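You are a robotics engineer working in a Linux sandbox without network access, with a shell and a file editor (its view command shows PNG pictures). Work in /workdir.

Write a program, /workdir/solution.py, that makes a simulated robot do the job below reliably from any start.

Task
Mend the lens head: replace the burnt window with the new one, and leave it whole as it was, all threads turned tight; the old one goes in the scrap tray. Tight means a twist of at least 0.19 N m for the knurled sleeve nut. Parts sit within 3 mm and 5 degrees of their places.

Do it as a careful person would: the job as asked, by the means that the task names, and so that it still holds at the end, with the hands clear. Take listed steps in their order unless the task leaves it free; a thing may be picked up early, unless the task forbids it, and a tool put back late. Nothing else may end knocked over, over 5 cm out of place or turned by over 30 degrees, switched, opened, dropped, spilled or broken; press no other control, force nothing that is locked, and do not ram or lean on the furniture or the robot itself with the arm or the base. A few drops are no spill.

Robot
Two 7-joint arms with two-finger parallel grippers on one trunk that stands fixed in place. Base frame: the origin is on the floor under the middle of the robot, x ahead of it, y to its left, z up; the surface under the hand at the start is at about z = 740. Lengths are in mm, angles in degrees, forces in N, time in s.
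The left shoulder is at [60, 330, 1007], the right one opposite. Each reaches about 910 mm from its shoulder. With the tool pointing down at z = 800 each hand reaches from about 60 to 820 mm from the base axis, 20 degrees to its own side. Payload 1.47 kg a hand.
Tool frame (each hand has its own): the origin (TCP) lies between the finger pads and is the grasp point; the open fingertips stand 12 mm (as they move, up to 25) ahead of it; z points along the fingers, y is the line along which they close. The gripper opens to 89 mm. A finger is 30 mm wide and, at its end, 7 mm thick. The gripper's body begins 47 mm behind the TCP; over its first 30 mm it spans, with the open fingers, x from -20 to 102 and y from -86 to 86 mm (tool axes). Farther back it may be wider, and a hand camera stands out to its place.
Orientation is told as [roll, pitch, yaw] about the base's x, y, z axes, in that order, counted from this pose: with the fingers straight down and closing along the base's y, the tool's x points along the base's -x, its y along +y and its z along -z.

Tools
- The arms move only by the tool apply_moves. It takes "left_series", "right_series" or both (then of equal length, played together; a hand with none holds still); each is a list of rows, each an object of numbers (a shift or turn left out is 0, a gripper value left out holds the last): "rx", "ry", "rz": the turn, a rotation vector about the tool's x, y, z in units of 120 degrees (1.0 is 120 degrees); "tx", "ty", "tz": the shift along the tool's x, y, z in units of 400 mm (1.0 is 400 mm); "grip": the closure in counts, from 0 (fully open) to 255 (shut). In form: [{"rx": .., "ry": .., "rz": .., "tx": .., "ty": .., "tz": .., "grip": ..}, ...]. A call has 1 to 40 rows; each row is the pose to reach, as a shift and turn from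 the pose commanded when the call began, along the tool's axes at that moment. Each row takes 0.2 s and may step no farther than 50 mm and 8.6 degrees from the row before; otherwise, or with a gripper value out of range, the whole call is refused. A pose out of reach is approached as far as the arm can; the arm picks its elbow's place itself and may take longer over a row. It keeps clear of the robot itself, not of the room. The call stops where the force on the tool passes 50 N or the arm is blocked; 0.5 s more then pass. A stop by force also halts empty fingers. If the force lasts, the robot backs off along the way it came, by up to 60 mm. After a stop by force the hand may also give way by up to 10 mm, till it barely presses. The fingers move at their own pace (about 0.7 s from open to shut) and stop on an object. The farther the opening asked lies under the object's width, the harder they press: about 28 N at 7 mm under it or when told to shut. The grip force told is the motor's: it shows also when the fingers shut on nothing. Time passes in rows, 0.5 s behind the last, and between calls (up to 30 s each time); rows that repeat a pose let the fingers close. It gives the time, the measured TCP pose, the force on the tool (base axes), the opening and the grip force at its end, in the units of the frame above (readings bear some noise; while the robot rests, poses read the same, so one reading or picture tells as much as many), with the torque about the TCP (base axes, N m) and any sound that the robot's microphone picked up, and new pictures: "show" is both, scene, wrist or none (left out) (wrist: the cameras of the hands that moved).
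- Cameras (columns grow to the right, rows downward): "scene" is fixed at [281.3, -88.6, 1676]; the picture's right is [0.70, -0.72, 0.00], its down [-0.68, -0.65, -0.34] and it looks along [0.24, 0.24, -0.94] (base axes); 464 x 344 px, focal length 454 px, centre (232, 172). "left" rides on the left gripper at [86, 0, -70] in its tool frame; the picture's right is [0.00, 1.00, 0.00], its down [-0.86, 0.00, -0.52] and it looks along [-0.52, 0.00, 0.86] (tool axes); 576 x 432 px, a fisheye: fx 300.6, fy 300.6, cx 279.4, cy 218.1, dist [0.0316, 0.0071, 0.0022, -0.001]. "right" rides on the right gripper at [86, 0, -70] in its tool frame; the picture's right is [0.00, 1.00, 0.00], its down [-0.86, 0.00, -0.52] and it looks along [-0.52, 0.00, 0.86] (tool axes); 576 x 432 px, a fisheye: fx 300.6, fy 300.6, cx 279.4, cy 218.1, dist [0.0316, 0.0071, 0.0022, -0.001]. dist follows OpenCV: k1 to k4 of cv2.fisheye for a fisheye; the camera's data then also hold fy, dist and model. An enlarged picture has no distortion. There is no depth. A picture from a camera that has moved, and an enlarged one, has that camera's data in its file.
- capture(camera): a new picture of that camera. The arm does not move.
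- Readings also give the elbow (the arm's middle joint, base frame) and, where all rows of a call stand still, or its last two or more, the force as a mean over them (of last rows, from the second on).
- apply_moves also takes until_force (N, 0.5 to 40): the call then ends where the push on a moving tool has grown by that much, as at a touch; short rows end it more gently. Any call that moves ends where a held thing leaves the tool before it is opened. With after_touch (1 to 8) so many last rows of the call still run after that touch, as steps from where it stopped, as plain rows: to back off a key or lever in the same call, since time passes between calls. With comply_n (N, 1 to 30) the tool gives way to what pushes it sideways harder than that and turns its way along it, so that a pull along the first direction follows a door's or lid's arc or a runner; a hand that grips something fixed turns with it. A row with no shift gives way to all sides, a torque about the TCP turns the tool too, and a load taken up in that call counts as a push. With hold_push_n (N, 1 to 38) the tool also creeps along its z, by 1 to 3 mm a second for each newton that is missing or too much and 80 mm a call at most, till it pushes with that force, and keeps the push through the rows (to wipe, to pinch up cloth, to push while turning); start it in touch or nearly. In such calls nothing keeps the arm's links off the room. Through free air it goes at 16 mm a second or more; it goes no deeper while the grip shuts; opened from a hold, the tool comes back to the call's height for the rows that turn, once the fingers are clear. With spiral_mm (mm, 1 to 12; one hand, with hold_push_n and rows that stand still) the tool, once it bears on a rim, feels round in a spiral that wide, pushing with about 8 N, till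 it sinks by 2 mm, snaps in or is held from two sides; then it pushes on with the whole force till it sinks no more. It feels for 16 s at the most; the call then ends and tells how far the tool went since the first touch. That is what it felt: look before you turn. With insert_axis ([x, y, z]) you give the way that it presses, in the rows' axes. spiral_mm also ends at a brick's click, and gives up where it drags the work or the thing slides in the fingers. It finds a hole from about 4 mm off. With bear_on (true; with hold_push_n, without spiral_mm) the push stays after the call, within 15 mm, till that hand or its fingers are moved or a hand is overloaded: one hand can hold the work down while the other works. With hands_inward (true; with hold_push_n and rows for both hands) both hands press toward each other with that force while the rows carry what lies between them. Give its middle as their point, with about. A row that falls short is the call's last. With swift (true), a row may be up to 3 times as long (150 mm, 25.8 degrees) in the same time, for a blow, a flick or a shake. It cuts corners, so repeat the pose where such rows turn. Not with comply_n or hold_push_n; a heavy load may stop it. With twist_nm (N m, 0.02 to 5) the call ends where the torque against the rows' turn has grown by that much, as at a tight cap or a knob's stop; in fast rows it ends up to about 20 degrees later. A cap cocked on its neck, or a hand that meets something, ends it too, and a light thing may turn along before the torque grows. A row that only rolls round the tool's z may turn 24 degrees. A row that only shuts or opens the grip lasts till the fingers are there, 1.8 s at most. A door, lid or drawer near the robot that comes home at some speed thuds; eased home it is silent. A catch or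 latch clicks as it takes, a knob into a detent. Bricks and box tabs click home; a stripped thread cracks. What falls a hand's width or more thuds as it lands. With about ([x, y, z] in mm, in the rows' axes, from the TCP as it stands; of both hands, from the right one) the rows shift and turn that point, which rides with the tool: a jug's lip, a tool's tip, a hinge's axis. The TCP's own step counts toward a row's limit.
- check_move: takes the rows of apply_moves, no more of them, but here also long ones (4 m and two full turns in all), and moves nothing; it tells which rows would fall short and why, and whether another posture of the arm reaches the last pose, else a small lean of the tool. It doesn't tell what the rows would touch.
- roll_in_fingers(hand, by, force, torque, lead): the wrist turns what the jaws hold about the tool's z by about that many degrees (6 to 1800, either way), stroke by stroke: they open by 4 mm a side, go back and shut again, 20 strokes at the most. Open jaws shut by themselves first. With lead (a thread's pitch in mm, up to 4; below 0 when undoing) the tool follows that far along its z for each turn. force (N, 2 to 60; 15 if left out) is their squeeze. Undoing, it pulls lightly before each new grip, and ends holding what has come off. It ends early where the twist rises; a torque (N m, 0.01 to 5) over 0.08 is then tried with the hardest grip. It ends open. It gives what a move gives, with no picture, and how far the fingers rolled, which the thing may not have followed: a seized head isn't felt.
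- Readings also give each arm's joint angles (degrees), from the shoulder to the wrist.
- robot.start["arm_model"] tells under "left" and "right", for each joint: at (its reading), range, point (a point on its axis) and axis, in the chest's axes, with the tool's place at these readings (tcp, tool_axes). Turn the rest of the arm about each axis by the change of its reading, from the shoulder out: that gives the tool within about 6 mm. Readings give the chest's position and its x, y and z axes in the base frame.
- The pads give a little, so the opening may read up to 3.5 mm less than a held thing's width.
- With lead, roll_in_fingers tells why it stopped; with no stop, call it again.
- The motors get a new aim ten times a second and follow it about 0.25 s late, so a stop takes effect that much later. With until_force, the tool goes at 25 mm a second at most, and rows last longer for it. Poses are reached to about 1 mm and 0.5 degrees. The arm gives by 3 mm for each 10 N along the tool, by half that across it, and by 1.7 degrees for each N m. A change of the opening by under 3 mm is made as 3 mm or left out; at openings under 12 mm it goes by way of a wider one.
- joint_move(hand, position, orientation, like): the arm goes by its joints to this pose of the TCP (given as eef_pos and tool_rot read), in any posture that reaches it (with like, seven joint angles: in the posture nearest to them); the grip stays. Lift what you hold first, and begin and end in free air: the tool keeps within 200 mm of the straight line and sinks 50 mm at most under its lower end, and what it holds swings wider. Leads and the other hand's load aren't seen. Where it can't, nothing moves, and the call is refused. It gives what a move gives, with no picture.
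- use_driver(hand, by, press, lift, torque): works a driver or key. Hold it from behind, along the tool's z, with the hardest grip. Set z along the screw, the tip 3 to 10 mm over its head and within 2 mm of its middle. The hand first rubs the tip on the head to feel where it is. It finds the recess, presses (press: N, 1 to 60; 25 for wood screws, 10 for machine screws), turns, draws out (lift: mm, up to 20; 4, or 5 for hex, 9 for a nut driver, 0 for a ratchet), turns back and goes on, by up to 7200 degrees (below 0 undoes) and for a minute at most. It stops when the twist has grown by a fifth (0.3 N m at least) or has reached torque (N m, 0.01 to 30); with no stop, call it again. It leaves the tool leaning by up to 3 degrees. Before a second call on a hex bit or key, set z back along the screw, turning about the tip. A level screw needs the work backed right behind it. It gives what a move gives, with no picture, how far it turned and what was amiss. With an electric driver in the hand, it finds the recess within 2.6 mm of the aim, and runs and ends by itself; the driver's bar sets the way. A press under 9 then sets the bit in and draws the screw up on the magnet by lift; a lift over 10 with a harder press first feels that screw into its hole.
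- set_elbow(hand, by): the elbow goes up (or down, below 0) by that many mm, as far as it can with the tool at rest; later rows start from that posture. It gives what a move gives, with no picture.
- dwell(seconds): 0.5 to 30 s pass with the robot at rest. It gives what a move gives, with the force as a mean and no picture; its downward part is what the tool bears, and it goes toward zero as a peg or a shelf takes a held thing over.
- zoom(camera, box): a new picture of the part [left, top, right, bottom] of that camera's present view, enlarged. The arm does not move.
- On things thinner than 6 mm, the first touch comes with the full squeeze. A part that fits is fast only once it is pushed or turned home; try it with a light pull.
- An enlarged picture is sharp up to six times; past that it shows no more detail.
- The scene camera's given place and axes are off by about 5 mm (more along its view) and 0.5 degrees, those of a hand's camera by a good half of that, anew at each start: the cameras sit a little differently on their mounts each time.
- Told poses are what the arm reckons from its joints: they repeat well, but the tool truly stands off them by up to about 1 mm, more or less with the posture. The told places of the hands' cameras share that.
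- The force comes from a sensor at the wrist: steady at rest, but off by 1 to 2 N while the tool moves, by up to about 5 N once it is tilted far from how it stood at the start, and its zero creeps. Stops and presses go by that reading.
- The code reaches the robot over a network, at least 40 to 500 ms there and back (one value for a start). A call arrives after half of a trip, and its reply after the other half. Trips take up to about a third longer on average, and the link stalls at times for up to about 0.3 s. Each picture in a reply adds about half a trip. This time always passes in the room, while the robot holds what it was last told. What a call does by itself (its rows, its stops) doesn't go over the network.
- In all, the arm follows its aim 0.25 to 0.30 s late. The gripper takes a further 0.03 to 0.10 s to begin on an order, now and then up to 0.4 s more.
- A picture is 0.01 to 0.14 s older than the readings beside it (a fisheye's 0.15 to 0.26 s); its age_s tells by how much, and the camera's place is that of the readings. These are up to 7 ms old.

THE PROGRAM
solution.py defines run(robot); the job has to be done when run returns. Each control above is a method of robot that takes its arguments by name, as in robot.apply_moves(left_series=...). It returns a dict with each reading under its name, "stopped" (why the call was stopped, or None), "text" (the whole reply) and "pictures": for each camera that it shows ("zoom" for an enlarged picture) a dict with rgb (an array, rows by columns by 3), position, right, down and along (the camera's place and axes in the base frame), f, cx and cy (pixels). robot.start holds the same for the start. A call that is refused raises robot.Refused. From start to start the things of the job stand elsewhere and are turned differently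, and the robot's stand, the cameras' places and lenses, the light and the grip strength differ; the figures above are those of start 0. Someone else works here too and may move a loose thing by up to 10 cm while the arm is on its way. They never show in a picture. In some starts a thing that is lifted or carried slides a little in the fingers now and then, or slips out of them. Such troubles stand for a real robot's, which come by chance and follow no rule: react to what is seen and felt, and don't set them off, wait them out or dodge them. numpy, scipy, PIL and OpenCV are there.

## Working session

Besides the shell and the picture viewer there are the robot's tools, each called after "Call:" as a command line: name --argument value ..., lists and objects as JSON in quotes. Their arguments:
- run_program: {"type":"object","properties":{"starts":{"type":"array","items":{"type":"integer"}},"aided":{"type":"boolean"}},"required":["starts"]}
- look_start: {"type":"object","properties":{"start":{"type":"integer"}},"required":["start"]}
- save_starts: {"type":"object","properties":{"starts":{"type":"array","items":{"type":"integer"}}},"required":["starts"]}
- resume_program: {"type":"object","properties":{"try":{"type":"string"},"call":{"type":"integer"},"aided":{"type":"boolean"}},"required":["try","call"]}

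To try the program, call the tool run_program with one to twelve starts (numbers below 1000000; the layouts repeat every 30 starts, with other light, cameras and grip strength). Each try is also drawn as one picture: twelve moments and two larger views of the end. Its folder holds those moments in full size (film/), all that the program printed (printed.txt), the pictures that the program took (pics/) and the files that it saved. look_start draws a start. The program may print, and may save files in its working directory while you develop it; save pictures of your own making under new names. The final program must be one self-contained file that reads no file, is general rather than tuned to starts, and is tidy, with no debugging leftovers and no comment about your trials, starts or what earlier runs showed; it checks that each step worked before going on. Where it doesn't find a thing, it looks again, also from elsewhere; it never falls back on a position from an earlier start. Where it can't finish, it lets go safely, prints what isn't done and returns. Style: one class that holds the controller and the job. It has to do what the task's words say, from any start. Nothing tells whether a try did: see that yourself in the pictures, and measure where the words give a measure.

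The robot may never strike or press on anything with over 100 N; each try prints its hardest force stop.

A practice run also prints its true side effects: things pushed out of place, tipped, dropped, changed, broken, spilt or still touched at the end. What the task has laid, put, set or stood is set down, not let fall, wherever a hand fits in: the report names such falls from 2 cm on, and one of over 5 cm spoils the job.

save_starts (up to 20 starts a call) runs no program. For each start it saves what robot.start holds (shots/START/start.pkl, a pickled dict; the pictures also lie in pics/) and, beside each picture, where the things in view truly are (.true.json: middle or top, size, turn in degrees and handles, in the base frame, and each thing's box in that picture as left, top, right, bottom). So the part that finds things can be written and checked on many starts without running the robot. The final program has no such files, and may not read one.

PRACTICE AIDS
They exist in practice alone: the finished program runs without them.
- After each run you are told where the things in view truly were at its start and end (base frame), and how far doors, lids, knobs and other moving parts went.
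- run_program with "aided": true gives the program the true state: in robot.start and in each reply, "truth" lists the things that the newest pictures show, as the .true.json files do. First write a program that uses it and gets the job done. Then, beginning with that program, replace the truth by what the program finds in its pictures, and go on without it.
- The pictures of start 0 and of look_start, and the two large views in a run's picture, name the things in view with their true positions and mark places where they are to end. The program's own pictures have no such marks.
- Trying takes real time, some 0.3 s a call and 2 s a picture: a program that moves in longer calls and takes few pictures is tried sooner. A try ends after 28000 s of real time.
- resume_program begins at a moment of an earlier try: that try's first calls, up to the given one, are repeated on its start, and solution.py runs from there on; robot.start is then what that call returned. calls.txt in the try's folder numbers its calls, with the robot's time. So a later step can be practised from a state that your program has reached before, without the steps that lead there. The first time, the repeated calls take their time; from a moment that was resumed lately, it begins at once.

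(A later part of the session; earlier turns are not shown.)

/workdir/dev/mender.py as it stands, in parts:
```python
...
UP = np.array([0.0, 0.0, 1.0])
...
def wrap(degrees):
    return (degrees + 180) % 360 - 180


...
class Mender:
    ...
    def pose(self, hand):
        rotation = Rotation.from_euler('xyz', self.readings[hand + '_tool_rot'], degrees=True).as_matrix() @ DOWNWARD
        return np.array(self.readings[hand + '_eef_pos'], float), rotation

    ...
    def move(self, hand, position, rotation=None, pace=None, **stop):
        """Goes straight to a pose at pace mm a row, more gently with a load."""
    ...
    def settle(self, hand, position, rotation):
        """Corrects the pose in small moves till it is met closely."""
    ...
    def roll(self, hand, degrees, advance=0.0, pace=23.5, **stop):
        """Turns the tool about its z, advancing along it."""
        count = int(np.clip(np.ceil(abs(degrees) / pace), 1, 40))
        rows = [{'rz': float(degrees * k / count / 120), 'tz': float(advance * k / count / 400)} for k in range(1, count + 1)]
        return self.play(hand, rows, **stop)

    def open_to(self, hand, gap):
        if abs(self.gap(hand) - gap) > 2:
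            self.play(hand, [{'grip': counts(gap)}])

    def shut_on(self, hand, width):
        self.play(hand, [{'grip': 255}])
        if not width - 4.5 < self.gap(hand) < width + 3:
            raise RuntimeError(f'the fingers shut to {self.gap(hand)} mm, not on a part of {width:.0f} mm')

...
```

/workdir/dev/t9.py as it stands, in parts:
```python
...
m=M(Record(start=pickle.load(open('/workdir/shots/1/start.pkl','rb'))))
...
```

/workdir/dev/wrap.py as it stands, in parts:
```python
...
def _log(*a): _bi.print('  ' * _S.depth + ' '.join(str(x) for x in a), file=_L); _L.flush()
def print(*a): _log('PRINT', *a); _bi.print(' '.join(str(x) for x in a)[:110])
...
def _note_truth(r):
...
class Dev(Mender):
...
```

```bash
cd /workdir; cat > dev/lg.sh <<'EOF'
#!/bin/bash
# lg.sh run from to [grep-pattern] [width]
sed -n "$2,$3p" /workdir/runs/$1/log.txt | grep -E "${4:-.}" | sed -E "s/\['stopped in (row [0-9]+).*: the (force|torque).*'\]/STOP \1/; s/ truetilt / tt/g; s/ colour / /; s/ least.*//; s/ cpu [0-9.]+//; s/ +/ /g" | cut -c1-${5:-200}
EOF
chmod +x dev/lg.sh; dev/lg.sh 015_start18 50 100 '#|PRINT|DROP|> (park|draw)'
```

```text
 #29 36.4 r 12 [417.9, 29.8, 924.8] [-0.1, -0.3, 71.3] F [-0.3, 0.2, 0.0] Tz 0.01 gap 69.6 J7 146.4 el 1284 
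 #30 40.3 r 16 [417.5, 30.7, 853.0] [-0.1, -0.3, 71.6] F [0.1, 0.1, 0.1] Tz 0.0 gap 69.6 J7 140.7 el 1269 
 #31 41.8 r 1 g255 [417.1, 30.7, 853.0] [0.0, -0.3, 71.7] F [0.0, 0.2, 0.1] Tz 0.01 gap 52.8 J7 140.7 el 1269 
 #32 45.2 r 13 [417.6, 30.6, 854.6] [0.1, 0.0, 11.5] F [-0.1, 0.3, -0.2] Tz -0.04 gap 51.9 J7 -146.3 el 1276 nut [417 30 842] t0
 #33 46.2 r 1 g68 [417.6, 30.6, 854.6] [0.1, 0.0, 11.6] F [0.0, 0.1, 0.1] Tz 0.0 gap 64.8 J7 -146.3 el 1276 
 #34 49.5 r 13 [417.9, 30.9, 854.4] [0.0, -0.4, 75.1] F [0.0, 0.0, 0.5] Tz 0.0 gap 64.8 J7 137.9 el 1270 
 #35 51.0 r 1 g255 [417.2, 31.0, 854.5] [0.2, -0.3, 75.2] F [-0.1, 0.1, 0.1] Tz -0.01 gap 52.8 J7 137.8 el 1270 
 #36 54.3 r 13 [417.3, 30.3, 855.6] [0.2, -0.1, 15.6] F [0.0, 0.0, 0.3] Tz -0.01 gap 52.5 J7 -150.2 el 1277 
 #37 55.3 r 1 g68 [417.1, 30.5, 854.7] [0.2, -0.1, 15.1] F [-0.1, 0.2, 0.0] Tz -0.01 gap 65.1 J7 -149.7 el 1276 
 #38 58.6 r 13 [417.5, 30.6, 855.3] [-0.1, -0.3, 75.4] F [0.2, 0.0, 0.0] Tz -0.01 gap 65.1 J7 138.1 el 1271 
 #39 60.1 r 1 g255 [417.2, 30.4, 855.0] [0.0, -0.2, 75.4] F [0.1, 0.0, 0.0] Tz -0.01 gap 52.5 J7 138.1 el 1271 
 #40 63.4 r 13 [417.1, 30.5, 856.5] [-0.1, -0.1, 15.6] F [0.6, 0.3, 0.2] Tz 0.01 gap 52.5 J7 -149.8 el 1277 nut [417 30 844] t0
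 #41 64.4 r 1 g68 [417.2, 30.4, 856.5] [0.3, 0.2, 15.6] F [-0.1, 0.2, 0.1] Tz -0.01 gap 64.8 J7 -150.4 el 1277 
 #42 67.7 r 13 [417.2, 30.6, 856.6] [0.0, -0.1, 75.1] F [0.3, 0.6, 0.1] Tz 0.0 gap 64.8 J7 138.5 el 1271 
 #43 69.2 r 1 g255 [417.0, 30.5, 856.3] [0.0, -0.2, 75.2] F [0.1, 0.0, 0.1] Tz 0.0 gap 52.5 J7 138.5 el 1271 
 #44 72.5 r 13 [417.3, 30.5, 857.8] [0.0, -0.1, 15.4] F [0.5, 0.7, -0.5] Tz -0.03 gap 52.5 J7 -149.8 el 1276 
 #45 73.5 r 1 g68 [417.3, 30.5, 857.9] [0.0, -0.1, 15.4] F [-0.2, 0.1, -0.1] Tz 0.0 gap 64.8 J7 -149.8 el 1276 
 #46 76.8 r 13 [417.0, 30.6, 857.8] [0.2, -0.4, 75.1] F [-0.2, 0.2, -0.2] Tz -0.01 gap 64.8 J7 138.5 el 1271 
 #47 78.3 r 1 g255 [417.2, 30.6, 857.7] [0.2, -0.4, 75.2] F [-0.3, 0.1, -0.1] Tz 0.0 gap 51.9 J7 138.4 el 1271 
 #48 81.6 r 13 [416.9, 30.7, 858.7] [0.2, 0.0, 15.7] F [-0.1, 0.1, -0.2] Tz -0.01 gap 51.9 J7 -150.4 el 1277 nut [417 30 846] t0
 > draw_off (right, <nut [417.6 30.2 821.1] tilt 0.0 hd 0 m 0.00>)
 #49 83.1 r 4 [417.6, 29.9, 867.1] [0.3, 0.0, 15.5] F [-0.5, 2.1, -1.5] Tz 0.0 gap 52.8 J7 -150.3 el 1279 
 > park (right)
 #51 84.9 r 5 [417.6, 29.9, 937.3] [0.3, 0.0, 15.5] F [-0.1, 0.2, -1.6] Tz 0.0 gap 51.9 J7 -150.3 el 1289 nozzle [418 33 870] t9; nut [417 30 914] t3; head [412 25 791] t0
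 #52 86.0 r 2 [416.8, 30.6, 937.3] [0.3, 0.0, -29.8] F [0.0, 0.1, -1.4] Tz -0.01 gap 51.9 J7 -104.9 el 1288 
 #53 87.8 r 6 [309.8, 31.1, 938.3] [0.0, 0.0, -30.3] F [-0.2, 0.2, -1.1] Tz -0.01 gap 51.9 J7 -94.7 el 1302 nozzle [412 24 868] t0; nut [309 31 915] t3
 DROP <nut [309.8 30.1 900.7] tilt 0.2 hd 60 m 0.00> 5 7
 #54 89.9 r 7 [308.1, 31.0, 824.2] [-0.2, 0.0, -29.8] F [0.2, 0.6, 0.2] Tz -0.02 gap 60.0 J7 -93.7 el 1291 nut [299 45 784] t18
PRINT Taking stock again: dropped on purpose 2
 #56 93.7 r 8 [308.1, 30.7, 951.9] [-0.2, 0.0, -29.8] F [-0.1, 0.1, -0.1] Tz -0.01 gap 59.7 J7 -95.3 el 1303 nut [304 52 777] t0
 #57 94.8 r 1 g54 [308.0, 30.7, 951.8] [-0.2, 0.0, -29.8] F [-0.1, 0.1, -0.1] Tz -0.01 gap 69.6 J7 -95.3 el 1303 
 #58 96.4 r 5 [418.7, 29.2, 946.8] [0.1, 0.4, -60.1] F [-0.4, 0.0, -0.2] Tz 0.0 gap 69.6 J7 -74.8 el 1290 
```

```bash
cd /workdir; for r in runs/01[345]_*; do echo -n "$(basename $r): "; awk '/^> unscrew/{u=1} u&&/> park/{p=1} p&&/^ *#/{print; exit}' $r/log.txt | sed -E 's/.*\] F /F /; s/Tz.*el [0-9]+//' ; done
```

```text
013_start0: F [-0.1, -0.2, -1.1]   nut [515  32 927] t0
013_start1: F [0.0, 0.0, -1.0]   nut [467  30 925] t0
013_start2: F [0.2, -0.2, -1.5]   nut [466 -70 925] t0
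013_start3: F [0.1, 0.3, -1.3]   nozzle [415  31 868] t0; nut [414  31 926] t0
013_start30: F [0.3, 0.6, -1.7]   nut [518  28 926] t0
013_start35: F [-0.2, -0.3, -0.9]   nut [416  31 926] t0
013_start37: F [-0.4, 0.0, -0.6]   nut [ 517 -121  926] t0
013_start4: F [-0.2, 0.0, -1.4]   nut [466  30 926] t0
013_start5: F [0.2, 0.0, -1.2]   nut [414  30 927] t0
013_start6: F [0.1, -0.1, -1.5]   nozzle [565 -19 868] t0; nut [564 -19 926] t0
013_start8: F [0.6, -0.2, -1.2]   nut [518 -72 926] t0
013_start9: F [-0.1, -0.5, -1.4]   nut [566 -20 926] t0
014_start0: 014_start1: F [-0.1, 0.3, -1.2]   nut [467  30 925] t0
014_start2: F [0.2, -0.1, -1.5]   nut [466 -70 926] t0
014_start3: F [0.1, 0.3, -1.3]   nozzle [415  32 868] t0; nut [415  32 927] t0
014_start4: 014_start5: F [0.2, 0.0, -1.2]   nut [415  31 926] t1
014_start6: F [0.3, -0.1, -1.4]   nut [567 -19 923] t0
014_start7: F [0.1, 0.3, -1.0]   nut [ 518 -121  926] t0
014_start8: F [0.5, 0.1, -1.3]   nut [517 -71 922] t0
014_start9: 015_start10: F [-0.1, -0.1, -0.8]   nut [516  80 926] t0
015_start11: F [-0.2, 0.2, -1.4]   nut [516 -70 925] t0
015_start12: F [-0.1, 0.3, -1.5]   nozzle [569 -20 868] t0; nut [569 -20 928] t0
015_start13: F [-0.1, 0.4, -1.4]   nut [515 -18 927] t0
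015_start14: F [0.2, 0.2, -1.3]   nut [ 465 -119  926] t1
015_start15: F [0.1, 0.1, -1.4]   nut [517 -20 925] t0
015_start16: F [-0.1, 0.0, -1.4]   nut [516 -69 925] t0
015_start17: F [0.3, -0.3, -0.9]   nut [464  81 924] t0
015_start18: F [-0.1, 0.2, -1.6]   nozzle [418  33 870] t9; nut [417  30 914] t3; head [412  25 791] t0
015_start19: F [0.0, 0.1, -0.9]   nut [417 -71 925] t0
015_start60: F [-0.1, 0.2, -1.1]   nut [514  38 926] t0
015_start61: F [-0.1, 0.0, -1.3]   nut [466  29 926] t0
```

```bash
cd /workdir; for r in 012_start1 012_start7 014_start6 014_start8 015_start15 015_start17 015_start19; do echo "== $r"; a=$(grep -n -m1 "> draw_off" runs/$r/log.txt | cut -d: -f1); b=$(grep -n -m1 "> park" runs/$r/log.txt | cut -d: -f1); dev/lg.sh $r $((a-2)) $((b+3)) '#|DROP|PRINT' | sed -E 's/\] \[[^]]*\] F/] F/; s/J7.*el [0-9]+//'; done
```

```text
== 012_start1
 #123 142.0 r 1 g255 [467.4, 30.1, 857.4] F [0.1, -0.2, 0.2] Tz 0.01 gap 52.8  
 #124 145.2 r 13 [466.8, 30.5, 858.8] F [-1.5, 1.2, 2.2] Tz -0.01 gap 52.8  
 #125 146.4 r 4 [466.7, 30.5, 858.9] F [-0.6, 1.5, 0.7] Tz -0.02 gap 52.8  STOP row 3 
 #126 147.3 r 2 [466.7, 30.5, 858.9] F [-0.3, 0.9, 0.3] Tz -0.02 gap 52.8  
 #127 148.3 r 1 g68 [467.2, 30.2, 858.8] F [0.0, 0.3, -0.2] Tz 0.01 gap 65.3  
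 #128 151.6 r 13 [467.9, 29.9, 859.0] F [0.0, 0.4, -0.2] Tz 0.0 gap 65.3  
 #129 153.2 r 1 g255 [467.7, 30.3, 859.0] F [0.3, 0.2, -0.1] Tz 0.01 gap 52.8  
 #130 156.4 r 13 [467.3, 30.4, 860.6] F [-0.1, 0.4, 0.0] Tz 0.01 gap 52.8  nut [467 30 847] t0
 #131 157.8 r 4 [467.5, 30.3, 867.6] F [0.4, 0.1, -1.4] Tz 0.01 gap 52.8  nut [468 30 854] t0
 #133 159.4 r 5 [467.9, 29.8, 939.0] F [0.2, 0.0, -1.4] Tz 0.01 gap 52.8  nut [468 29 925] t0
== 012_start7
 #97 177.6 r 1 g255 [517.0, -119.5, 857.0] F [0.3, 3.0, -0.1] Tz -0.04 gap 53.3  
 #98 181.2 r 13 [516.5, -119.5, 858.2] F [-0.1, 3.6, 0.3] Tz -0.05 gap 52.7  
 #99 182.8 r 4 [516.5, -119.6, 858.3] F [1.3, 2.9, 0.5] Tz -0.05 gap 52.7  STOP row 3 
 #100 184.3 r 2 [516.5, -119.6, 858.3] F [0.5, 3.9, 0.6] Tz -0.04 gap 52.7  
 #101 185.8 r 1 g68 [516.6, -121.0, 858.2] F [0.1, 0.2, 0.0] Tz -0.01 gap 65.5  
 #102 189.5 r 13 [517.1, -121.0, 858.4] F [0.1, 0.1, 0.4] Tz 0.0 gap 65.5  
 #103 191.5 r 1 g255 [516.4, -119.8, 858.8] F [0.3, 3.2, 0.0] Tz -0.04 gap 52.7  
 #104 195.1 r 13 [516.7, -120.2, 859.5] F [-1.2, 2.7, -0.2] Tz -0.02 gap 52.4  nut [ 517 -121 847] t0
 #105 197.0 r 4 [516.7, -121.0, 866.9] F [-0.3, 0.1, -1.4] Tz -0.01 gap 52.4  nut [ 517 -122 854] t0
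 #107 199.7 r 5 [517.0, -121.3, 938.5] F [0.2, 0.1, -1.0] Tz -0.01 gap 52.4  nut [ 518 -122 925] t0
== 014_start6
 #42 78.0 r 1 g255 [566.2, -17.2, 858.0] F [4.5, 2.3, -0.2] Tz 0.0 gap 52.3  
 #43 81.6 r 13 [568.6, -18.4, 858.9] F [9.3, 2.6, -0.4] Tz -0.02 gap 52.1  nut [567 -20 844] t0
 #44 83.2 r 4 [567.4, -19.2, 859.0] F [-0.2, -1.0, -0.5] Tz 0.03 gap 52.1  STOP row 4 nozzle [565 -20 868] t0; nut [565 -21 844] t0; head [565 -21 791] t0
 #45 84.6 r 2 [567.4, -19.2, 859.0] F [-3.2, -3.8, 0.7] Tz 0.04 gap 52.1  
 #46 86.3 r 1 g68 [567.4, -19.2, 859.0] F [0.1, -0.1, -0.2] Tz -0.01 gap 64.8  
 #47 89.8 r 13 [568.5, -18.5, 859.7] F [-0.1, 0.0, -0.2] Tz 0.01 gap 64.8  
 #48 91.9 r 1 g255 [564.9, -17.8, 859.4] F [-7.9, -3.4, 2.6] Tz 0.03 gap 52.1  
 #49 95.4 r 13 [568.2, -18.9, 860.0] F [-0.9, -2.4, 0.6] Tz -0.02 gap 52.1  
 #50 97.0 r 4 [568.3, -18.8, 860.0] F [-1.9, -4.6, -0.2] Tz 0.01 gap 52.1  STOP row 3 
 #51 98.3 r 2 [568.3, -18.8, 860.0] F [-1.6, -4.3, -0.1] Tz 0.01 gap 52.1  
 #52 100.5 r 1 g68 [568.3, -18.8, 860.1] F [0.0, -0.1, -0.1] Tz 0.0 gap 64.8  
 #53 104.0 r 13 [567.7, -18.0, 859.4] F [0.1, -0.2, -0.4] Tz 0.01 gap 64.8  
 #54 105.9 r 1 g255 [565.8, -18.0, 860.3] F [-4.0, -1.5, 1.1] Tz -0.04 gap 52.3  
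 #55 109.4 r 13 [568.3, -18.5, 860.9] F [-0.1, -2.0, 0.4] Tz 0.02 gap 52.1  nut [566 -20 846] t0
 #56 111.2 r 4 [568.0, -18.3, 869.1] F [0.3, -0.2, -1.4] Tz 0.01 gap 52.1  nut [566 -19 855] t0
 #58 113.5 r 5 [568.5, -17.7, 938.0] F [0.3, -0.1, -1.4] Tz 0.0 gap 52.1  nut [567 -19 923] t0
== 014_start8
 #43 75.1 r 1 g255 [516.7, -70.5, 857.2] F [-0.2, 0.5, -0.4] Tz 0.0 gap 52.0  
 #44 78.5 r 13 [516.8, -70.3, 858.2] F [-0.3, 1.7, -0.5] Tz -0.03 gap 52.0  
 #45 79.9 r 4 [516.8, -70.3, 858.3] F [-0.2, 1.0, -0.1] Tz -0.02 gap 52.0  STOP row 3 
 #46 81.0 r 2 [516.8, -70.3, 858.3] F [-0.8, 1.9, 0.0] Tz -0.03 gap 52.0  
 #47 82.1 r 1 g68 [517.2, -71.0, 858.3] F [0.3, 0.2, -0.2] Tz 0.01 gap 64.8  
 #48 85.5 r 13 [516.9, -70.5, 858.1] F [0.3, -0.2, -0.4] Tz -0.01 gap 64.8  
 #49 87.2 r 1 g255 [516.8, -70.6, 858.4] F [0.3, 0.0, 0.1] Tz 0.0 gap 52.0  
 #50 90.5 r 13 [516.6, -70.6, 859.1] F [0.2, 0.8, 0.2] Tz 0.0 gap 52.0  nut [517 -70 846] t0
 #51 92.0 r 4 [516.8, -70.7, 867.1] F [0.3, -0.3, -1.0] Tz 0.0 gap 52.0  nut [517 -71 854] t0
 #53 94.1 r 5 [517.2, -71.2, 937.6] F [0.5, 0.1, -1.3] Tz 0.0 gap 52.0  nut [517 -71 922] t0
== 015_start15
 #44 84.1 r 1 g255 [517.5, -19.0, 857.6] F [-2.0, 0.9, 0.2] Tz -0.02 gap 54.1  
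 #45 87.6 r 13 [517.9, -19.7, 859.1] F [-1.9, 1.6, -0.3] Tz -0.03 gap 54.1  
 #46 89.3 r 4 [517.9, -19.8, 859.1] F [-0.7, 0.7, -0.5] Tz 0.05 gap 54.1  STOP row 4 
 #47 90.7 r 2 [517.9, -19.8, 859.1] F [0.0, 0.5, -0.5] Tz 0.05 gap 54.1  
 #48 92.0 r 1 g68 [517.9, -19.8, 859.1] F [0.1, 0.0, -0.4] Tz 0.01 gap 65.3  
 #49 95.5 r 13 [518.1, -19.5, 859.1] F [0.2, 0.0, 0.0] Tz 0.01 gap 65.3  
 #50 97.3 r 1 g255 [517.6, -19.2, 859.4] F [-1.9, 1.3, 0.3] Tz -0.01 gap 54.1  
 #51 100.8 r 13 [518.2, -19.3, 860.5] F [0.0, 0.0, -0.4] Tz 0.01 gap 54.1  nut [517 -20 846] t0
 #52 102.5 r 4 [517.7, -19.9, 867.9] F [0.0, 0.1, -1.4] Tz 0.0 gap 54.1  nut [517 -20 854] t0
 #54 104.9 r 5 [517.3, -20.0, 939.3] F [0.1, 0.1, -1.4] Tz 0.02 gap 54.1  nut [517 -20 925] t0
== 015_start17
 #41 69.7 r 1 g255 [467.3, 81.4, 858.6] F [2.8, -1.1, 2.7] Tz 0.01 gap 52.4  
 #42 73.0 r 13 [468.0, 80.7, 859.9] F [3.8, -2.7, 1.6] Tz -0.04 gap 52.4  nut [467 80 844] t0
 #43 74.4 r 4 [467.9, 80.7, 859.9] F [3.4, -1.6, -0.1] Tz 0.01 gap 52.4  STOP row 3 
 #44 75.5 r 2 [467.9, 80.7, 859.9] F [4.3, -1.7, -0.4] Tz 0.05 gap 52.4  
 #45 77.0 r 1 g68 [467.7, 81.1, 859.7] F [0.3, -0.5, 0.0] Tz 0.0 gap 64.8  
 #46 80.4 r 13 [466.6, 82.1, 860.3] F [0.4, -0.5, -0.2] Tz -0.01 gap 64.8  
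 #47 82.2 r 1 g255 [467.3, 81.3, 860.2] F [2.7, -0.9, 0.1] Tz 0.02 gap 52.0  
 #48 85.7 r 13 [467.7, 80.9, 861.3] F [2.3, -3.8, 0.3] Tz -0.04 gap 52.0  
 #49 87.0 r 4 [467.6, 80.9, 861.3] F [2.6, -1.5, -0.2] Tz 0.01 gap 52.0  STOP row 3 
 #50 88.2 r 2 [467.6, 80.9, 861.3] F [2.6, -3.6, 0.3] Tz 0.03 gap 52.0  
 #51 89.7 r 1 g68 [467.6, 80.9, 861.3] F [0.4, -0.3, 0.2] Tz 0.0 gap 64.8  
 #52 93.0 r 13 [466.8, 82.1, 861.6] F [0.7, -0.3, 0.3] Tz 0.01 gap 64.8  
 #53 94.7 r 1 g255 [467.2, 81.8, 861.6] F [3.1, -0.6, 0.1] Tz 0.02 gap 52.0  
 #54 98.0 r 13 [467.6, 81.3, 862.9] F [3.6, -1.8, -0.6] Tz 0.01 gap 52.0  nut [466 81 847] t0
 #55 99.5 r 4 [466.6, 82.0, 870.1] F [1.0, -0.8, -1.1] Tz 0.01 gap 52.0  nut [465 81 854] t0
 #57 101.6 r 5 [466.2, 81.8, 940.2] F [0.3, -0.3, -0.9] Tz 0.0 gap 52.0  nut [464 81 924] t0
== 015_start19
 #44 75.6 r 1 g255 [416.1, -70.8, 856.0] F [0.3, 0.1, 0.4] Tz -0.02 gap 52.5  
 #45 79.0 r 13 [415.5, -70.1, 857.2] F [-1.8, 1.5, 1.3] Tz -0.04 gap 52.5  
 #46 80.3 r 4 [415.5, -70.1, 857.2] F [0.3, 0.7, 0.1] Tz 0.04 gap 52.5  STOP row 3 
 #47 81.4 r 2 [415.5, -70.1, 857.2] F [-1.8, 1.8, 0.8] Tz 0.04 gap 52.5  
 #48 82.5 r 1 g68 [416.6, -70.7, 857.4] F [0.3, 0.1, 0.3] Tz 0.0 gap 64.7  
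 #49 85.9 r 13 [416.4, -71.0, 857.7] F [0.5, 0.0, 0.4] Tz 0.0 gap 64.7  
 #50 87.8 r 1 g255 [416.1, -70.2, 857.6] F [0.0, -0.4, 0.3] Tz -0.03 gap 52.5  
 #51 91.2 r 13 [416.2, -70.4, 859.0] F [-0.3, 1.5, 0.1] Tz 0.0 gap 52.0  nut [417 -70 847] t0
 #52 92.7 r 4 [415.8, -71.0, 866.5] F [-0.1, 0.3, -1.1] Tz 0.0 gap 52.0  nut [417 -71 854] t0
 #54 94.7 r 5 [416.4, -71.0, 937.2] F [0.0, 0.1, -0.9] Tz 0.0 gap 52.0  nut [417 -71 925] t0
```

```bash
cd /workdir; sed -n '90,98p;158,168p' runs/015_start60/calls.txt | cut -c1-150
cat > dev/exp1.py <<'EOF'

def run(robot):
    _note_truth(robot.start); m = _S.m = Dev(robot); h = 'right'
    def st(tag):
        r = m.readings; t = {x['name']: x for x in r['truth']}
        _bi.print(tag, r['right_eef_pos'], 'F', r['right_ft_force'], 'T', r['right_ft_torque'], 'gap', r['right_finger_gap'],
                  [(k[-4:], t[k]['centre'], t[k].get('yaw'), t[k].get('tilt')) for k in ('knurled sleeve nut', 'lens head') if k in t])
    st('start')
    m.settle(h, np.array([517.6, 28.4, 858.5]), m.pose(h)[1]); st('settled')
    m.shut_on(h, 53.8); st('shut')
    for k in range(14):
        m.roll(h, -20, -20 / 360 * 1.5); st('roll %d' % (20 * k + 20))
    _bi.print(m.move(h, m.pose(h)[0] + UP * 8, pace=3, until_force=8)); st('pull')
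EOF
cat dev/mender.py > solution.py; sed '/^#SCENARIO/,$d' dev/wrap.py >> solution.py; cat dev/exp1.py >> solution.py; python -c "import ast;ast.parse(open('solution.py').read())"
```

```text
90 132.9 s zoom
91 133.3 s zoom
92 136.5 s apply_moves
93 140.3 s apply_moves
94 142.0 s apply_moves
95 145.7 s apply_moves
96 147.0 s apply_moves
97 148.0 s apply_moves
98 149.0 s apply_moves
158 245.5 s check_move
159 247.1 s apply_moves
160 247.2 s zoom
161 247.5 s zoom
162 250.6 s apply_moves
163 254.4 s apply_moves
164 256.2 s apply_moves
165 259.9 s apply_moves
166 261.3 s apply_moves
167 261.5 s check_move
168 263.2 s apply_moves
```

Call:
resume_program --try "015_start60" --call 93 --aided true

```text
start 60: the program ran to its end; ended at 159 s after 17 calls; force stops 0; side effects: lh nut is still touched; picture: runs/016_start60/film.png
truly, at the start (base frame, mm): new window middle [574.0, -103.0, 761.0], turned -99.0 degrees; copper nozzle middle [517.0, 30.0, 868.0], turned -90.0 degrees; knurled sleeve nut middle [517.0, 30.0, 840.0], turned -90.0 degrees; scrap tray top [527.0, 275.0, 756.0], turned -90.0 degrees; lens head middle [517.0, 30.0, 791.0], turned -90.0 degrees; teal kit board middle [482.0, 30.0, 746.0], turned -90.0 degrees; scrap tray middle [527.0, 275.0, 766.0], turned -90.0 degrees
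truly, at the end (base frame, mm): new window middle [574.0, -103.0, 761.0], turned -99.0 degrees; copper nozzle middle [518.0, 29.0, 868.0], turned -65.0 degrees; knurled sleeve nut middle [517.0, 29.0, 846.0], turned -10.0 degrees; scrap tray top [527.0, 275.0, 756.0], turned -90.0 degrees; lens head middle [517.0, 29.0, 791.0], turned -63.0 degrees; teal kit board middle [482.0, 30.0, 746.0], turned -90.0 degrees; scrap tray middle [527.0, 275.0, 766.0], turned -90.0 degrees; lens head leaflet middle [808.0, 2.0, 873.0], turned -98.0 degrees
1.0], -71.0, 0)]
roll 20 [517.7, 29.3, 859.0] F [-0.7, -0.1, 0.7] T [0.05, -0.03, 0.03] gap 52.5 [(' nut', [518.0, 28.0, 846.0], -18.0, 0), ('head', [518.0, 28.0, 791.0], -71.0, 0)]
roll 40 [517.4, 29.0, 858.8] F [-1.5, -0.9, 1.1] T [0.06, 0.03, -0.3] gap 54.0 [(' nut', [518.0, 28.0, 846.0], -18.0, 0), ('head', [518.0, 28.0, 791.0], -70.0, 0)]
roll 60 [517.2, 29.3, 858.6] F [-0.6, 0.1, -0.4] T [0.08, 0.01, -0.5] gap 53.6 [(' nut', [518.0, 28.0, 846.0], -17.0, 0), ('head', [518.0, 28.0, 791.0], -70.0, 0)]
roll 80 [517.4, 28.8, 859.6] F [0.1, 0.2, 0.3] T [-0.01, 0.05, 0.03] gap 52.9 [(' nut', [518.0, 28.0, 846.0], -17.0, 0), ('head', [518.0, 28.0, 791.0], -69.0, 0)]
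roll 100 [518.5, 28.1, 860.5] F [0.7, -2.0, 0.0] T [-0.02, -0.06, -0.24] gap 54.0 [(' nut', [519.0, 28.0, 846.0], -16.0, 0), ('head', [519.0, 28.0, 791.0], -68.0, 0)]
roll 120 [517.8, 28.3, 860.2] F [2.2, -1.6, 0.1] T [0.04, -0.03, -0.48] gap 53.3 [(' nut', [519.0, 28.0, 846.0], -16.0, 0), ('head', [519.0, 28.0, 791.0], -68.0, 0)]
roll 140 [517.3, 28.1, 860.5] F [0.1, -2.8, -0.2] T [-0.05, -0.01, -0.08] gap 53.3 [(' nut', [519.0, 29.0, 846.0], -15.0, 0), ('head', [519.0, 29.0, 791.0], -67.0, 0)]
roll 160 [517.9, 28.2, 860.6] F [1.1, -2.3, 0.0] T [-0.07, -0.02, -0.41] gap 54.0 [(' nut', [519.0, 29.0, 846.0], -14.0, 0), ('head', [519.0, 29.0, 791.0], -67.0, 0)]
roll 180 [518.0, 28.4, 860.5] F [2.0, -1.9, 0.1] T [0.01, 0.01, -0.67] gap 52.9 [(' nut', [519.0, 29.0, 846.0], -14.0, 0), ('head', [519.0, 29.0, 791.0], -66.0, 0)]
roll 200 [518.1, 30.0, 861.4] F [1.4, -0.9, -0.2] T [0.01, 0.01, -0.11] gap 53.6 [(' nut', [519.0, 29.0, 846.0], -13.0, 0), ('head', [519.0, 29.0, 791.0], -65.0, 0)]
roll 220 [517.6, 29.5, 861.3] F [-0.8, -0.8, 1.8] T [0.02, 0.0, -0.39] gap 54.0 [(' nut', [518.0, 29.0, 846.0], -12.0, 0), ('head', [518.0, 29.0, 791.0], -64.0, 0)]
roll 240 [518.3, 28.5, 860.4] F [1.1, 0.5, 0.1] T [0.14, -0.12, -0.61] gap 52.5 [(' nut', [518.0, 29.0, 846.0], -12.0, 0), ('head', [518.0, 29.0, 791.0], -64.0, 0)]
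roll 260 [517.9, 29.5, 860.0] F [3.2, 1.7, -1.2] T [0.06, -0.09, -0.17] gap 53.6 [(' nut', [518.0, 30.0, 846.0], -11.0, 0), ('head', [518.0, 30.0, 791.0], -64.0, 0)]
roll 280 [516.6, 29.6, 859.7] F [-0.7, 1.1, -0.4] T [0.06, 0.02, -0.47] gap 53.6 [(' nut', [517.0, 29.0, 846.0], -10.0, 0), ('head', [517.0, 29.0, 791.0], -63.0, 0)]
True
pull [516.7, 29.5, 859.2] F [0.1, 2.9, -1.3] T [-0.09, 0.03, -0.2] gap 53.6 [(' nut', [517.0, 29.0, 846.0], -10.0, 0), ('head', [517.0, 29.0, 791.0], -63.0, 0)]
```

```bash
cd /workdir; python - <<'EOF'
s=open('dev/exp1.py').read()
i=s.index("    for k in range(14)")
s=s[:i]+'''    _bi.print(m.move(h, m.pose(h)[0] + UP * 8, pace=3, until_force=8)); st('pull0')
    m.open_to(h, 65); m.roll(h, -120); m.shut_on(h, 53.8)
    for k in range(3):
        m.roll(h, 30, 30 / 360 * 1.5); st('fwd %d' % (30 * k + 30))
    for k in range(6):
        m.roll(h, -30, -30 / 360 * 1.5); st('roll %d' % (30 * k + 30))
    _bi.print(m.move(h, m.pose(h)[0] + UP * 8, pace=3, until_force=8)); st('pull')
'''
s=s.replace("_bi.print(tag,","_log(tag,").replace("_bi.print(m.move","_log(m.move")
open('dev/exp1.py','w').write(s)
EOF
cat > dev/xb.sh <<'EOF'
cd /workdir; cat dev/mender.py > solution.py; sed '/^#SCENARIO/,$d' dev/wrap.py >> solution.py; cat dev/$1 >> solution.py; python -c "import ast;ast.parse(open('solution.py').read())"
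EOF
sh dev/xb.sh exp1.py
```

```text
(no output)
```

Call:
resume_program --try "015_start60" --call 93 --aided true

```text
start 60: the program ran to its end; ended at 160 s after 16 calls; force stops 0; side effects: lh nut is still touched; picture: runs/017_start60/film.png
truly, at the start (base frame, mm): new window middle [574.0, -103.0, 761.0], turned -99.0 degrees; copper nozzle middle [517.0, 30.0, 868.0], turned -90.0 degrees; knurled sleeve nut middle [517.0, 30.0, 840.0], turned -90.0 degrees; scrap tray top [527.0, 275.0, 756.0], turned -90.0 degrees; lens head middle [517.0, 30.0, 791.0], turned -90.0 degrees; teal kit board middle [482.0, 30.0, 746.0], turned -90.0 degrees; scrap tray middle [527.0, 275.0, 766.0], turned -90.0 degrees
truly, at the end (base frame, mm): new window middle [574.0, -103.0, 761.0], turned -99.0 degrees; copper nozzle middle [518.0, 29.0, 868.0], turned -72.0 degrees; knurled sleeve nut middle [518.0, 28.0, 846.0], turned 72.0 degrees; scrap tray top [527.0, 275.0, 756.0], turned -90.0 degrees; lens head middle [518.0, 28.0, 791.0], turned -71.0 degrees; teal kit board middle [482.0, 30.0, 746.0], turned -90.0 degrees; scrap tray middle [527.0, 275.0, 766.0], turned -90.0 degrees; lens head leaflet middle [808.0, 2.0, 873.0], turned -98.0 degrees
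```

```bash
cd /workdir; grep -v '^#' runs/017_start60/log.txt | cut -c1-220
```

```text
start [516.3, 29.4, 858.2] F [-0.2, 0.0, 0.0] T [0.01, -0.03, 0.0] gap 69.9 [(' nut', [518.0, 28.0, 846.0], -19.0, 0), ('head', [518.0, 28.0, 791.0], -71.0, 0)]
settled [517.2, 28.8, 858.8] F [-0.1, 0.1, -0.1] T [-0.01, -0.02, -0.01] gap 69.9 [(' nut', [518.0, 28.0, 846.0], -19.0, 0), ('head', [518.0, 28.0, 791.0], -71.0, 0)]
shut [517.7, 28.7, 859.1] F [0.2, -0.3, -0.2] T [0.05, -0.01, -0.01] gap 53.6 [(' nut', [518.0, 28.0, 846.0], -19.0, 0), ('head', [518.0, 28.0, 791.0], -71.0, 0)]
True
pull0 [517.7, 28.6, 858.8] F [1.6, 0.7, -0.2] T [0.0, 0.01, -0.01] gap 53.6 [(' nut', [518.0, 28.0, 846.0], -19.0, 0), ('head', [518.0, 28.0, 791.0], -71.0, 0)]
fwd 30 [517.5, 28.9, 859.8] F [-0.2, -0.5, 2.5] T [0.04, 0.06, 0.03] gap 53.6 [(' nut', [518.0, 28.0, 846.0], -49.0, 0), ('head', [518.0, 28.0, 791.0], -71.0, 0)]
fwd 60 [517.7, 29.0, 859.7] F [-0.3, -0.3, 2.7] T [-0.01, 0.02, 0.02] gap 53.6 [(' nut', [518.0, 28.0, 846.0], -78.0, 0), ('head', [518.0, 28.0, 791.0], -71.0, 0)]
fwd 90 [517.8, 28.9, 859.5] F [0.3, 0.1, 2.8] T [0.03, 0.18, 0.03] gap 53.6 [(' nut', [518.0, 28.0, 846.0], -109.0, 0), ('head', [518.0, 28.0, 791.0], -71.0, 0)]
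roll 30 [517.7, 28.9, 859.7] F [0.1, 0.2, 0.7] T [0.06, 0.01, -0.05] gap 53.6 [(' nut', [518.0, 28.0, 846.0], -79.0, 0), ('head', [518.0, 28.0, 791.0], -71.0, 0)]
roll 60 [517.6, 28.8, 859.8] F [-0.6, -1.0, 2.0] T [0.03, 0.04, 0.0] gap 53.6 [(' nut', [518.0, 28.0, 846.0], -49.0, 0), ('head', [518.0, 28.0, 791.0], -71.0, 0)]
roll 90 [517.8, 28.9, 859.9] F [0.0, 0.3, 2.3] T [-0.03, 0.01, 0.0] gap 53.6 [(' nut', [518.0, 29.0, 846.0], -18.0, 0), ('head', [518.0, 28.0, 791.0], -71.0, 0)]
roll 120 [517.8, 28.6, 860.0] F [0.2, -0.4, 1.7] T [0.03, -0.05, -0.01] gap 53.6 [(' nut', [518.0, 28.0, 846.0], 12.0, 0), ('head', [518.0, 28.0, 791.0], -71.0, 0)]
roll 150 [517.4, 28.8, 860.0] F [0.3, -0.2, 0.3] T [0.03, 0.0, -0.02] gap 53.6 [(' nut', [518.0, 29.0, 846.0], 41.0, 0), ('head', [518.0, 28.0, 791.0], -71.0, 0)]
roll 180 [517.5, 28.7, 860.0] F [0.4, -0.2, -0.2] T [0.04, 0.01, -0.01] gap 53.6 [(' nut', [518.0, 29.0, 846.0], 71.0, 0), ('head', [518.0, 28.0, 791.0], -71.0, 0)]
False
pull [517.9, 29.0, 868.2] F [1.1, 0.7, 2.8] T [0.01, 0.03, -0.02] gap 53.6 [(' nut', [518.0, 28.0, 846.0], 72.0, 0), ('head', [518.0, 28.0, 791.0], -71.0, 0)]
```

```bash
cd /workdir; for r in 014_start7 015_start11 015_start16; do echo == $r; grep -A5 -m1 "left the tool" runs/$r/log.txt | sed -E "s/\['(stopped|heard).*'\]//" | cut -c1-200; done; grep -n "left the tool" runs/015_start12/log.txt | cut -c1-300
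```

```text
== 014_start7
    #215 393.1 r 5  [387.6, -262.3, 875.8] [-0.2, 0.2, -135.6] F [-0.3, 0.2, 0.2] Tz -0.01 gap 30.1 J7 -34.1 el 1300  burnt [ 417 -316  761] t0
PRINT Taking stock again: the right hand was stopped: stopped in row 5 (right hand): the held thing left the tool; the commanded pose is now the measured one
> empty_hand ()
  #216 395.1 r 5  [387.9, -262.4, 951.5] [-0.2, 0.3, -135.6] F [-0.4, 0.2, 0.3] Tz 0.0 gap 0.0 J7 -34.2 el 1294  
  #217 397.0 r 1 g54 [387.9, -262.4, 951.3] [-0.2, 0.2, -135.5] F [-0.4, 0.2, 0.4] Tz -0.01 gap 69.7 J7 -34.2 el 1294  
> take_stock ()
== 015_start11
      #132 191.6 r 4  [485.7, -205.5, 790.0] [-0.2, -0.1, -34.9] F [-0.4, -1.0, 0.7] Tz 0.01 gap 29.2 J7 -103.6 el 1260  
PRINT Taking stock again: the right hand was stopped: stopped in row 4 (right hand): the held thing left the tool; the commanded pose is now the measured one
> empty_hand ()
  #133 192.6 r 1 g128 [485.8, -205.4, 790.0] [-0.2, -0.1, -34.9] F [0.1, -0.6, -0.1] Tz 0.0 gap 44.4 J7 -103.6 el 1260  
  #134 195.3 r 10  [485.5, -205.3, 951.2] [-0.2, -0.1, -34.9] F [0.0, -0.2, -0.2] Tz 0.0 gap 44.4 J7 -116.3 el 1294  
  #135 196.3 r 1 g54 [485.6, -205.6, 951.2] [-0.2, -0.1, -34.9] F [0.0, -0.3, -0.1] Tz 0.0 gap 70.4 J7 -116.3 el 1294  
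== 015_start16
    #165 330.8 r 6  [520.8, -186.6, 876.0] [0.0, 0.0, -4.8] F [-0.6, 0.0, -0.4] Tz 0.01 gap 19.2 J7 -163.6 el 1287  new [ 518 -189  761] t0
PRINT Taking stock again: the right hand was stopped: stopped in row 6 (right hand): the held thing left the tool; the commanded pose is now the measured one
> empty_hand ()
  #166 332.9 r 5  [520.5, -186.7, 953.0] [0.0, 0.0, -4.8] F [-0.4, -0.4, -0.3] Tz 0.0 gap 0.0 J7 -159.8 el 1295  
  #167 334.6 r 1 g54 [520.4, -186.9, 952.5] [0.0, 0.0, -4.8] F [-0.5, -0.3, -0.4] Tz 0.0 gap 70.1 J7 -159.8 el 1295  
> take_stock ()
87:    #55 91.1 r 7  [452.5, -50.1, 827.5] [-0.1, -0.3, -30.1] F [0.1, 0.1, -0.2] Tz 0.0 gap 0.0 J7 -70.8 el 1138 ['stopped in row 7 (right hand): the held thing left the tool; the commanded pose is now the'] nut [452 -50 777] t0
88:PRINT Taking stock again: the right hand was stopped: stopped in row 7 (right hand): the held thing left the tool; the commanded pose is now the measured one
147:    #77 118.1 r 8  [496.1, -127.9, 887.7] [0.4, 0.1, -59.8] F [0.2, 0.4, -0.1] Tz 0.0 gap 4.0 J7 -55.5 el 1174 ['heard: thud', 'stopped in row 7 (right hand): the held thing left the tool; the commanded pose is now the'] ring [ 491 -116  774] t116; nozzle [ 479 -131  766] t116
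148:PRINT Taking stock again: the right hand was stopped: stopped in row 7 (right hand): the held thing left the tool; the commanded pose is now the measured one
```

```bash
cd /workdir; dev/lg.sh 015_start12 140 200 '#|PRINT|DROP|^stack|< identify|recognise.*\+' 230; echo ...; dev/lg.sh 015_start12 330 412 '#|PRINT|DROP|^stack|^ *> (fit_on|put_by|park|pick)|plan_grasp|free_pl' 230
```

```text
 #74 115.2 r 4 [571.4, -20.6, 871.7] [-0.3, -0.1, -59.8] F [-0.2, 0.3, -1.4] Tz 0.0 gap 40.9 J7 -56.6 el 1137 ring [570 -19 854] t0; nozzle [570 -19 875] t0
 #76 116.4 r 2 [571.8, -21.4, 889.5] [-0.3, -0.1, -59.9] F [0.1, 0.3, -1.3] Tz 0.0 gap 40.9 J7 -57.2 el 1144 ring [570 -19 872] t0; nozzle [571 -19 893] t0
 #77 118.1 r 8 [496.1, -127.9, 887.7] [0.4, 0.1, -59.8] F [0.2, 0.4, -0.1] Tz 0.0 gap 4.0 J7 -55.5 el 1174 ['heard: thud', 'stopped in row 7 (right hand): the held thing left the tool; the commanded pose is now the'] ring [ 491 -1
PRINT Taking stock again: the right hand was stopped: stopped in row 7 (right hand): the held thing left the tool; the commanded pose is now the measured one
 #78 119.7 r 5 [495.8, -127.7, 952.1] [0.4, 0.1, -59.8] F [0.0, 0.1, 0.0] Tz -0.01 gap 0.0 J7 -58.2 el 1194 
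 #79 121.0 r 1 g54 [495.9, -127.8, 952.2] [0.4, 0.1, -59.8] F [-0.1, 0.2, 0.1] Tz -0.01 gap 70.0 J7 -58.2 el 1194 
 #80 122.7 r 5 [570.0, -20.0, 947.3] [0.1, 0.1, -45.2] F [-0.1, 0.2, 0.0] Tz 0.0 gap 70.3 J7 -73.3 el 1162 
 #82 128.8 r 6 [560.8, -20.1, 1022.5] [-0.2, 0.1, -7.4] F [0.0, 0.0, 0.0] Tz 0.0 gap 70.3 J7 -111.8 el 1174 
 < identify = <nut [453.9 -48.4 752.8] tilt 0.5 hd -47 m 0.82 err [2. 1.4 0.8] tt0>
 < identify = <new [ 506.9 -261.3 751.1] tilt 0.5 hd -55 m 0.92 err [ 1. 1.6 -0.9] tt0>
 < identify = <ring [ 498.2 -108.9 777.9] tilt 115.7 hd -131 m 0.90 err [ 1.9 1. -0. ] tt116>
 #90 142.7 r 6 [600.3, -190.1, 1022.1] [0.3, -0.3, -32.4] F [0.1, 0.3, 0.0] Tz 0.0 gap 70.3 J7 -101.0 el 1181 
...
 #144 218.7 r 2 [508.1, -263.5, 808.1] [-0.1, 0.2, -74.9] F [0.1, 0.4, 0.1] Tz -0.01 gap 57.1 J7 -59.1 el 1211 
 #146 220.9 r 7 [508.1, -263.7, 778.4] [-0.1, 0.2, -74.9] F [0.2, 0.1, 0.3] Tz -0.01 gap 57.1 J7 -57.0 el 1200 
 #147 221.9 r 1 g255 [508.1, -263.7, 778.5] [-0.1, 0.2, -74.9] F [0.4, 0.3, 0.3] Tz -0.01 gap 40.9 J7 -57.0 el 1201 
 #148 223.3 r 4 [508.9, -263.7, 786.2] [-0.1, 0.2, -74.9] F [0.4, 0.0, -0.5] Tz 0.0 gap 40.9 J7 -57.6 el 1203 new [ 508 -263 769] t0
 #149 225.0 r 6 [507.8, -263.5, 876.0] [-0.1, 0.2, -74.9] F [0.3, 0.3, -0.2] Tz -0.01 gap 40.9 J7 -63.1 el 1229 new [ 507 -262 859] t0
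 #150 228.2 r 13 [570.2, -20.1, 874.2] [0.0, -0.2, -75.1] F [0.1, 0.2, -0.1] Tz 0.0 gap 40.9 J7 -45.9 el 1174 new [570 -19 857] t1
 #151 229.2 r 2 [569.1, -19.3, 870.6] [0.0, -0.1, -75.1] F [0.4, 0.2, -0.3] Tz -0.01 gap 40.9 J7 -45.6 el 1174 new [569 -18 854] t1
 #154 230.8 r 2 [568.1, -20.6, 861.3] [0.0, -0.1, -75.1] F [0.3, 0.3, -0.2] Tz 0.0 gap 40.3 J7 -45.2 el 1172 new [568 -20 844] t1
 #155 232.8 r 7 [568.4, -20.3, 851.6] [0.0, -0.2, -75.1] F [0.3, 0.2, 0.6] Tz 0.0 gap 40.3 J7 -44.9 el 1167 STOP row 7 new [568 -19 835] t0
 #156 233.8 r 1 g96 [568.4, -20.3, 851.6] [0.0, -0.2, -75.1] F [0.3, 0.3, 0.1] Tz 0.0 gap 55.4 J7 -44.9 el 1167 
 #157 235.1 r 4 [567.9, -20.0, 884.9] [0.0, -0.2, -75.1] F [0.3, 0.2, 0.0] Tz 0.0 gap 55.4 J7 -45.9 el 1177 
 #158 236.3 r 3 [570.4, -20.1, 947.5] [0.0, -0.1, -75.1] F [0.2, 0.5, 0.3] Tz 0.0 gap 55.4 J7 -48.2 el 1193 
> fit_on (ring)
 > put_by (<ring [ 498.5 -108.5 777.8] tilt 115.8 hd -131 m 0.91 err [ 2.2 1.3 -0.1] tt116>)
 < plan_grasp (right, <ring [ 498.5 -108.5 777.8] tilt 115.8 hd -131 m 0.91 err [ 2.2 1.3 -0.1] tt116>) = grasp(yaw -127 pitch 65->-25 end False depth 12 open 57 cost 43)
 > pick (right, <ring [ 498.5 -108.5 777.8] tilt 115.8 hd -131 m 0.91 err [ 2.2 1.3 -0.1] tt116>)
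 < plan_grasp (right, <ring [ 498.5 -108.5 777.8] tilt 115.8 hd -131 m 0.91 err [ 2.2 1.3 -0.1] tt116>) = grasp(yaw -127 pitch 65->-25 end False depth 12 open 57 cost 43)
 #162 238.7 r 3 [570.3, -20.6, 947.4] [0.1, 0.0, -126.8] F [0.1, 0.4, 0.1] Tz 0.0 gap 55.4 J7 -0.1 el 1210 
 #163 241.3 r 10 [485.3, -125.8, 888.1] [-0.3, 65.0, -126.9] F [0.4, 0.4, 0.0] Tz -0.01 gap 55.4 J7 -19.4 el 1225 
 #164 242.5 r 3 [484.0, -126.2, 832.7] [-0.3, 65.0, -126.9] F [0.3, 0.4, 0.0] Tz -0.01 gap 55.4 J7 -31.1 el 1182 
 #169 247.2 r 12 [484.8, -125.8, 782.0] [-0.2, 65.0, -127.3] F [0.4, 0.2, 0.3] Tz 0.01 gap 55.4 J7 -38.8 el 1133 
 #170 248.2 r 1 g255 [484.7, -125.6, 782.3] [-0.2, 65.0, -127.2] F [0.2, 0.3, 0.3] Tz 0.0 gap 39.9 J7 -38.8 el 1133 
 #171 249.5 r 4 [484.8, -126.1, 789.8] [-0.3, 65.0, -127.3] F [0.4, 0.1, -1.2] Tz 0.02 gap 39.9 J7 -38.1 el 1140 ring [ 492 -117 783] t116; nozzle [ 480 -132 774] t116
 > park (right, -25)
 < free_place (right, -25) = ([453. 48. 752.3], R(yaw -75 pitch -25.0))
 #173 251.5 r 6 [484.9, -126.3, 889.2] [-0.2, 65.0, -127.3] F [0.3, 0.3, -1.2] Tz 0.0 gap 39.9 J7 -19.0 el 1227 ring [ 492 -117 882] t116; nozzle [ 480 -133 873] t116
 #174 254.0 r 10 [484.8, -126.2, 888.2] [0.2, 0.1, -126.8] F [-0.1, 0.4, -1.3] Tz 0.01 gap 39.9 J7 -0.6 el 1253 ring [ 484 -127 874] t51; nozzle [ 474 -140 888] t51
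 #175 255.2 r 3 [484.7, -126.0, 888.2] [0.2, 0.1, -74.8] F [0.6, 0.0, -1.0] Tz 0.0 gap 39.9 J7 -45.7 el 1221 nozzle [ 489 -143 888] t51
 #176 257.5 r 10 [456.5, 24.4, 888.1] [0.2, -20.8, -75.0] F [0.3, 0.1, -1.2] Tz -0.02 gap 39.9 J7 -20.1 el 1129 ['right hand out of reach, approached as far as the arm can: row 8 (row 8: joint 1 at its en'] ring [458 18 875] t30; 
 #177 258.3 r 5 [456.8, 25.0, 887.2] [0.1, -20.8, -75.0] F [0.5, -0.2, -1.2] Tz -0.02 gap 39.9 J7 -19.7 el 1120 ['right hand out of reach, approached as far as the arm can: row 1 (row 1: joint 1 at its en'] 
PRINT Taking stock again: the right hand does not reach its pose
 < free_place (right, 0) = ([453. 48. 752.3], R(yaw -30 pitch 0.0))
 #179 259.5 r 2 [456.7, 24.5, 896.0] [0.1, -20.7, -75.0] F [-0.1, -0.1, -1.4] Tz 0.0 gap 39.9 J7 -20.0 el 1125 ring [458 18 883] t30; nozzle [461 8 902] t30
 #180 261.7 r 8 [451.1, 49.2, 895.3] [-0.2, 0.0, -30.0] F [0.3, 0.0, -1.3] Tz -0.01 gap 39.9 J7 -64.1 el 1082 ring [452 48 881] t51; nozzle [466 40 895] t51
 #181 263.0 r 4 [451.0, 49.0, 839.4] [-0.2, -0.1, -30.1] F [0.2, 0.1, -1.1] Tz 0.0 gap 39.9 J7 -63.1 el 1058 ring [452 48 825] t51; nozzle [466 40 839] t51
 DROP <ring [447.2 51.8 817.9] tilt 51.1 hd -34 m 0.00> 3 6
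 #182 264.8 r 6 [451.2, 49.1, 812.1] [-0.2, -0.1, -30.0] F [0.0, 0.1, 0.3] Tz 0.0 gap 47.9 J7 -62.9 el 1048 ring [469 38 774] t116; nozzle [486 29 766] t116
PRINT Taking stock again: dropped on purpose 1
 #184 268.7 r 9 [450.4, 48.6, 952.1] [-0.1, -0.1, -30.0] F [0.4, 0.2, -0.2] Tz -0.01 gap 47.9 J7 -65.3 el 1108 
 #185 269.7 r 1 g54 [450.4, 48.6, 952.0] [-0.1, -0.1, -30.0] F [0.3, 0.1, 0.0] Tz -0.01 gap 70.0 J7 -65.3 el 1108 
```

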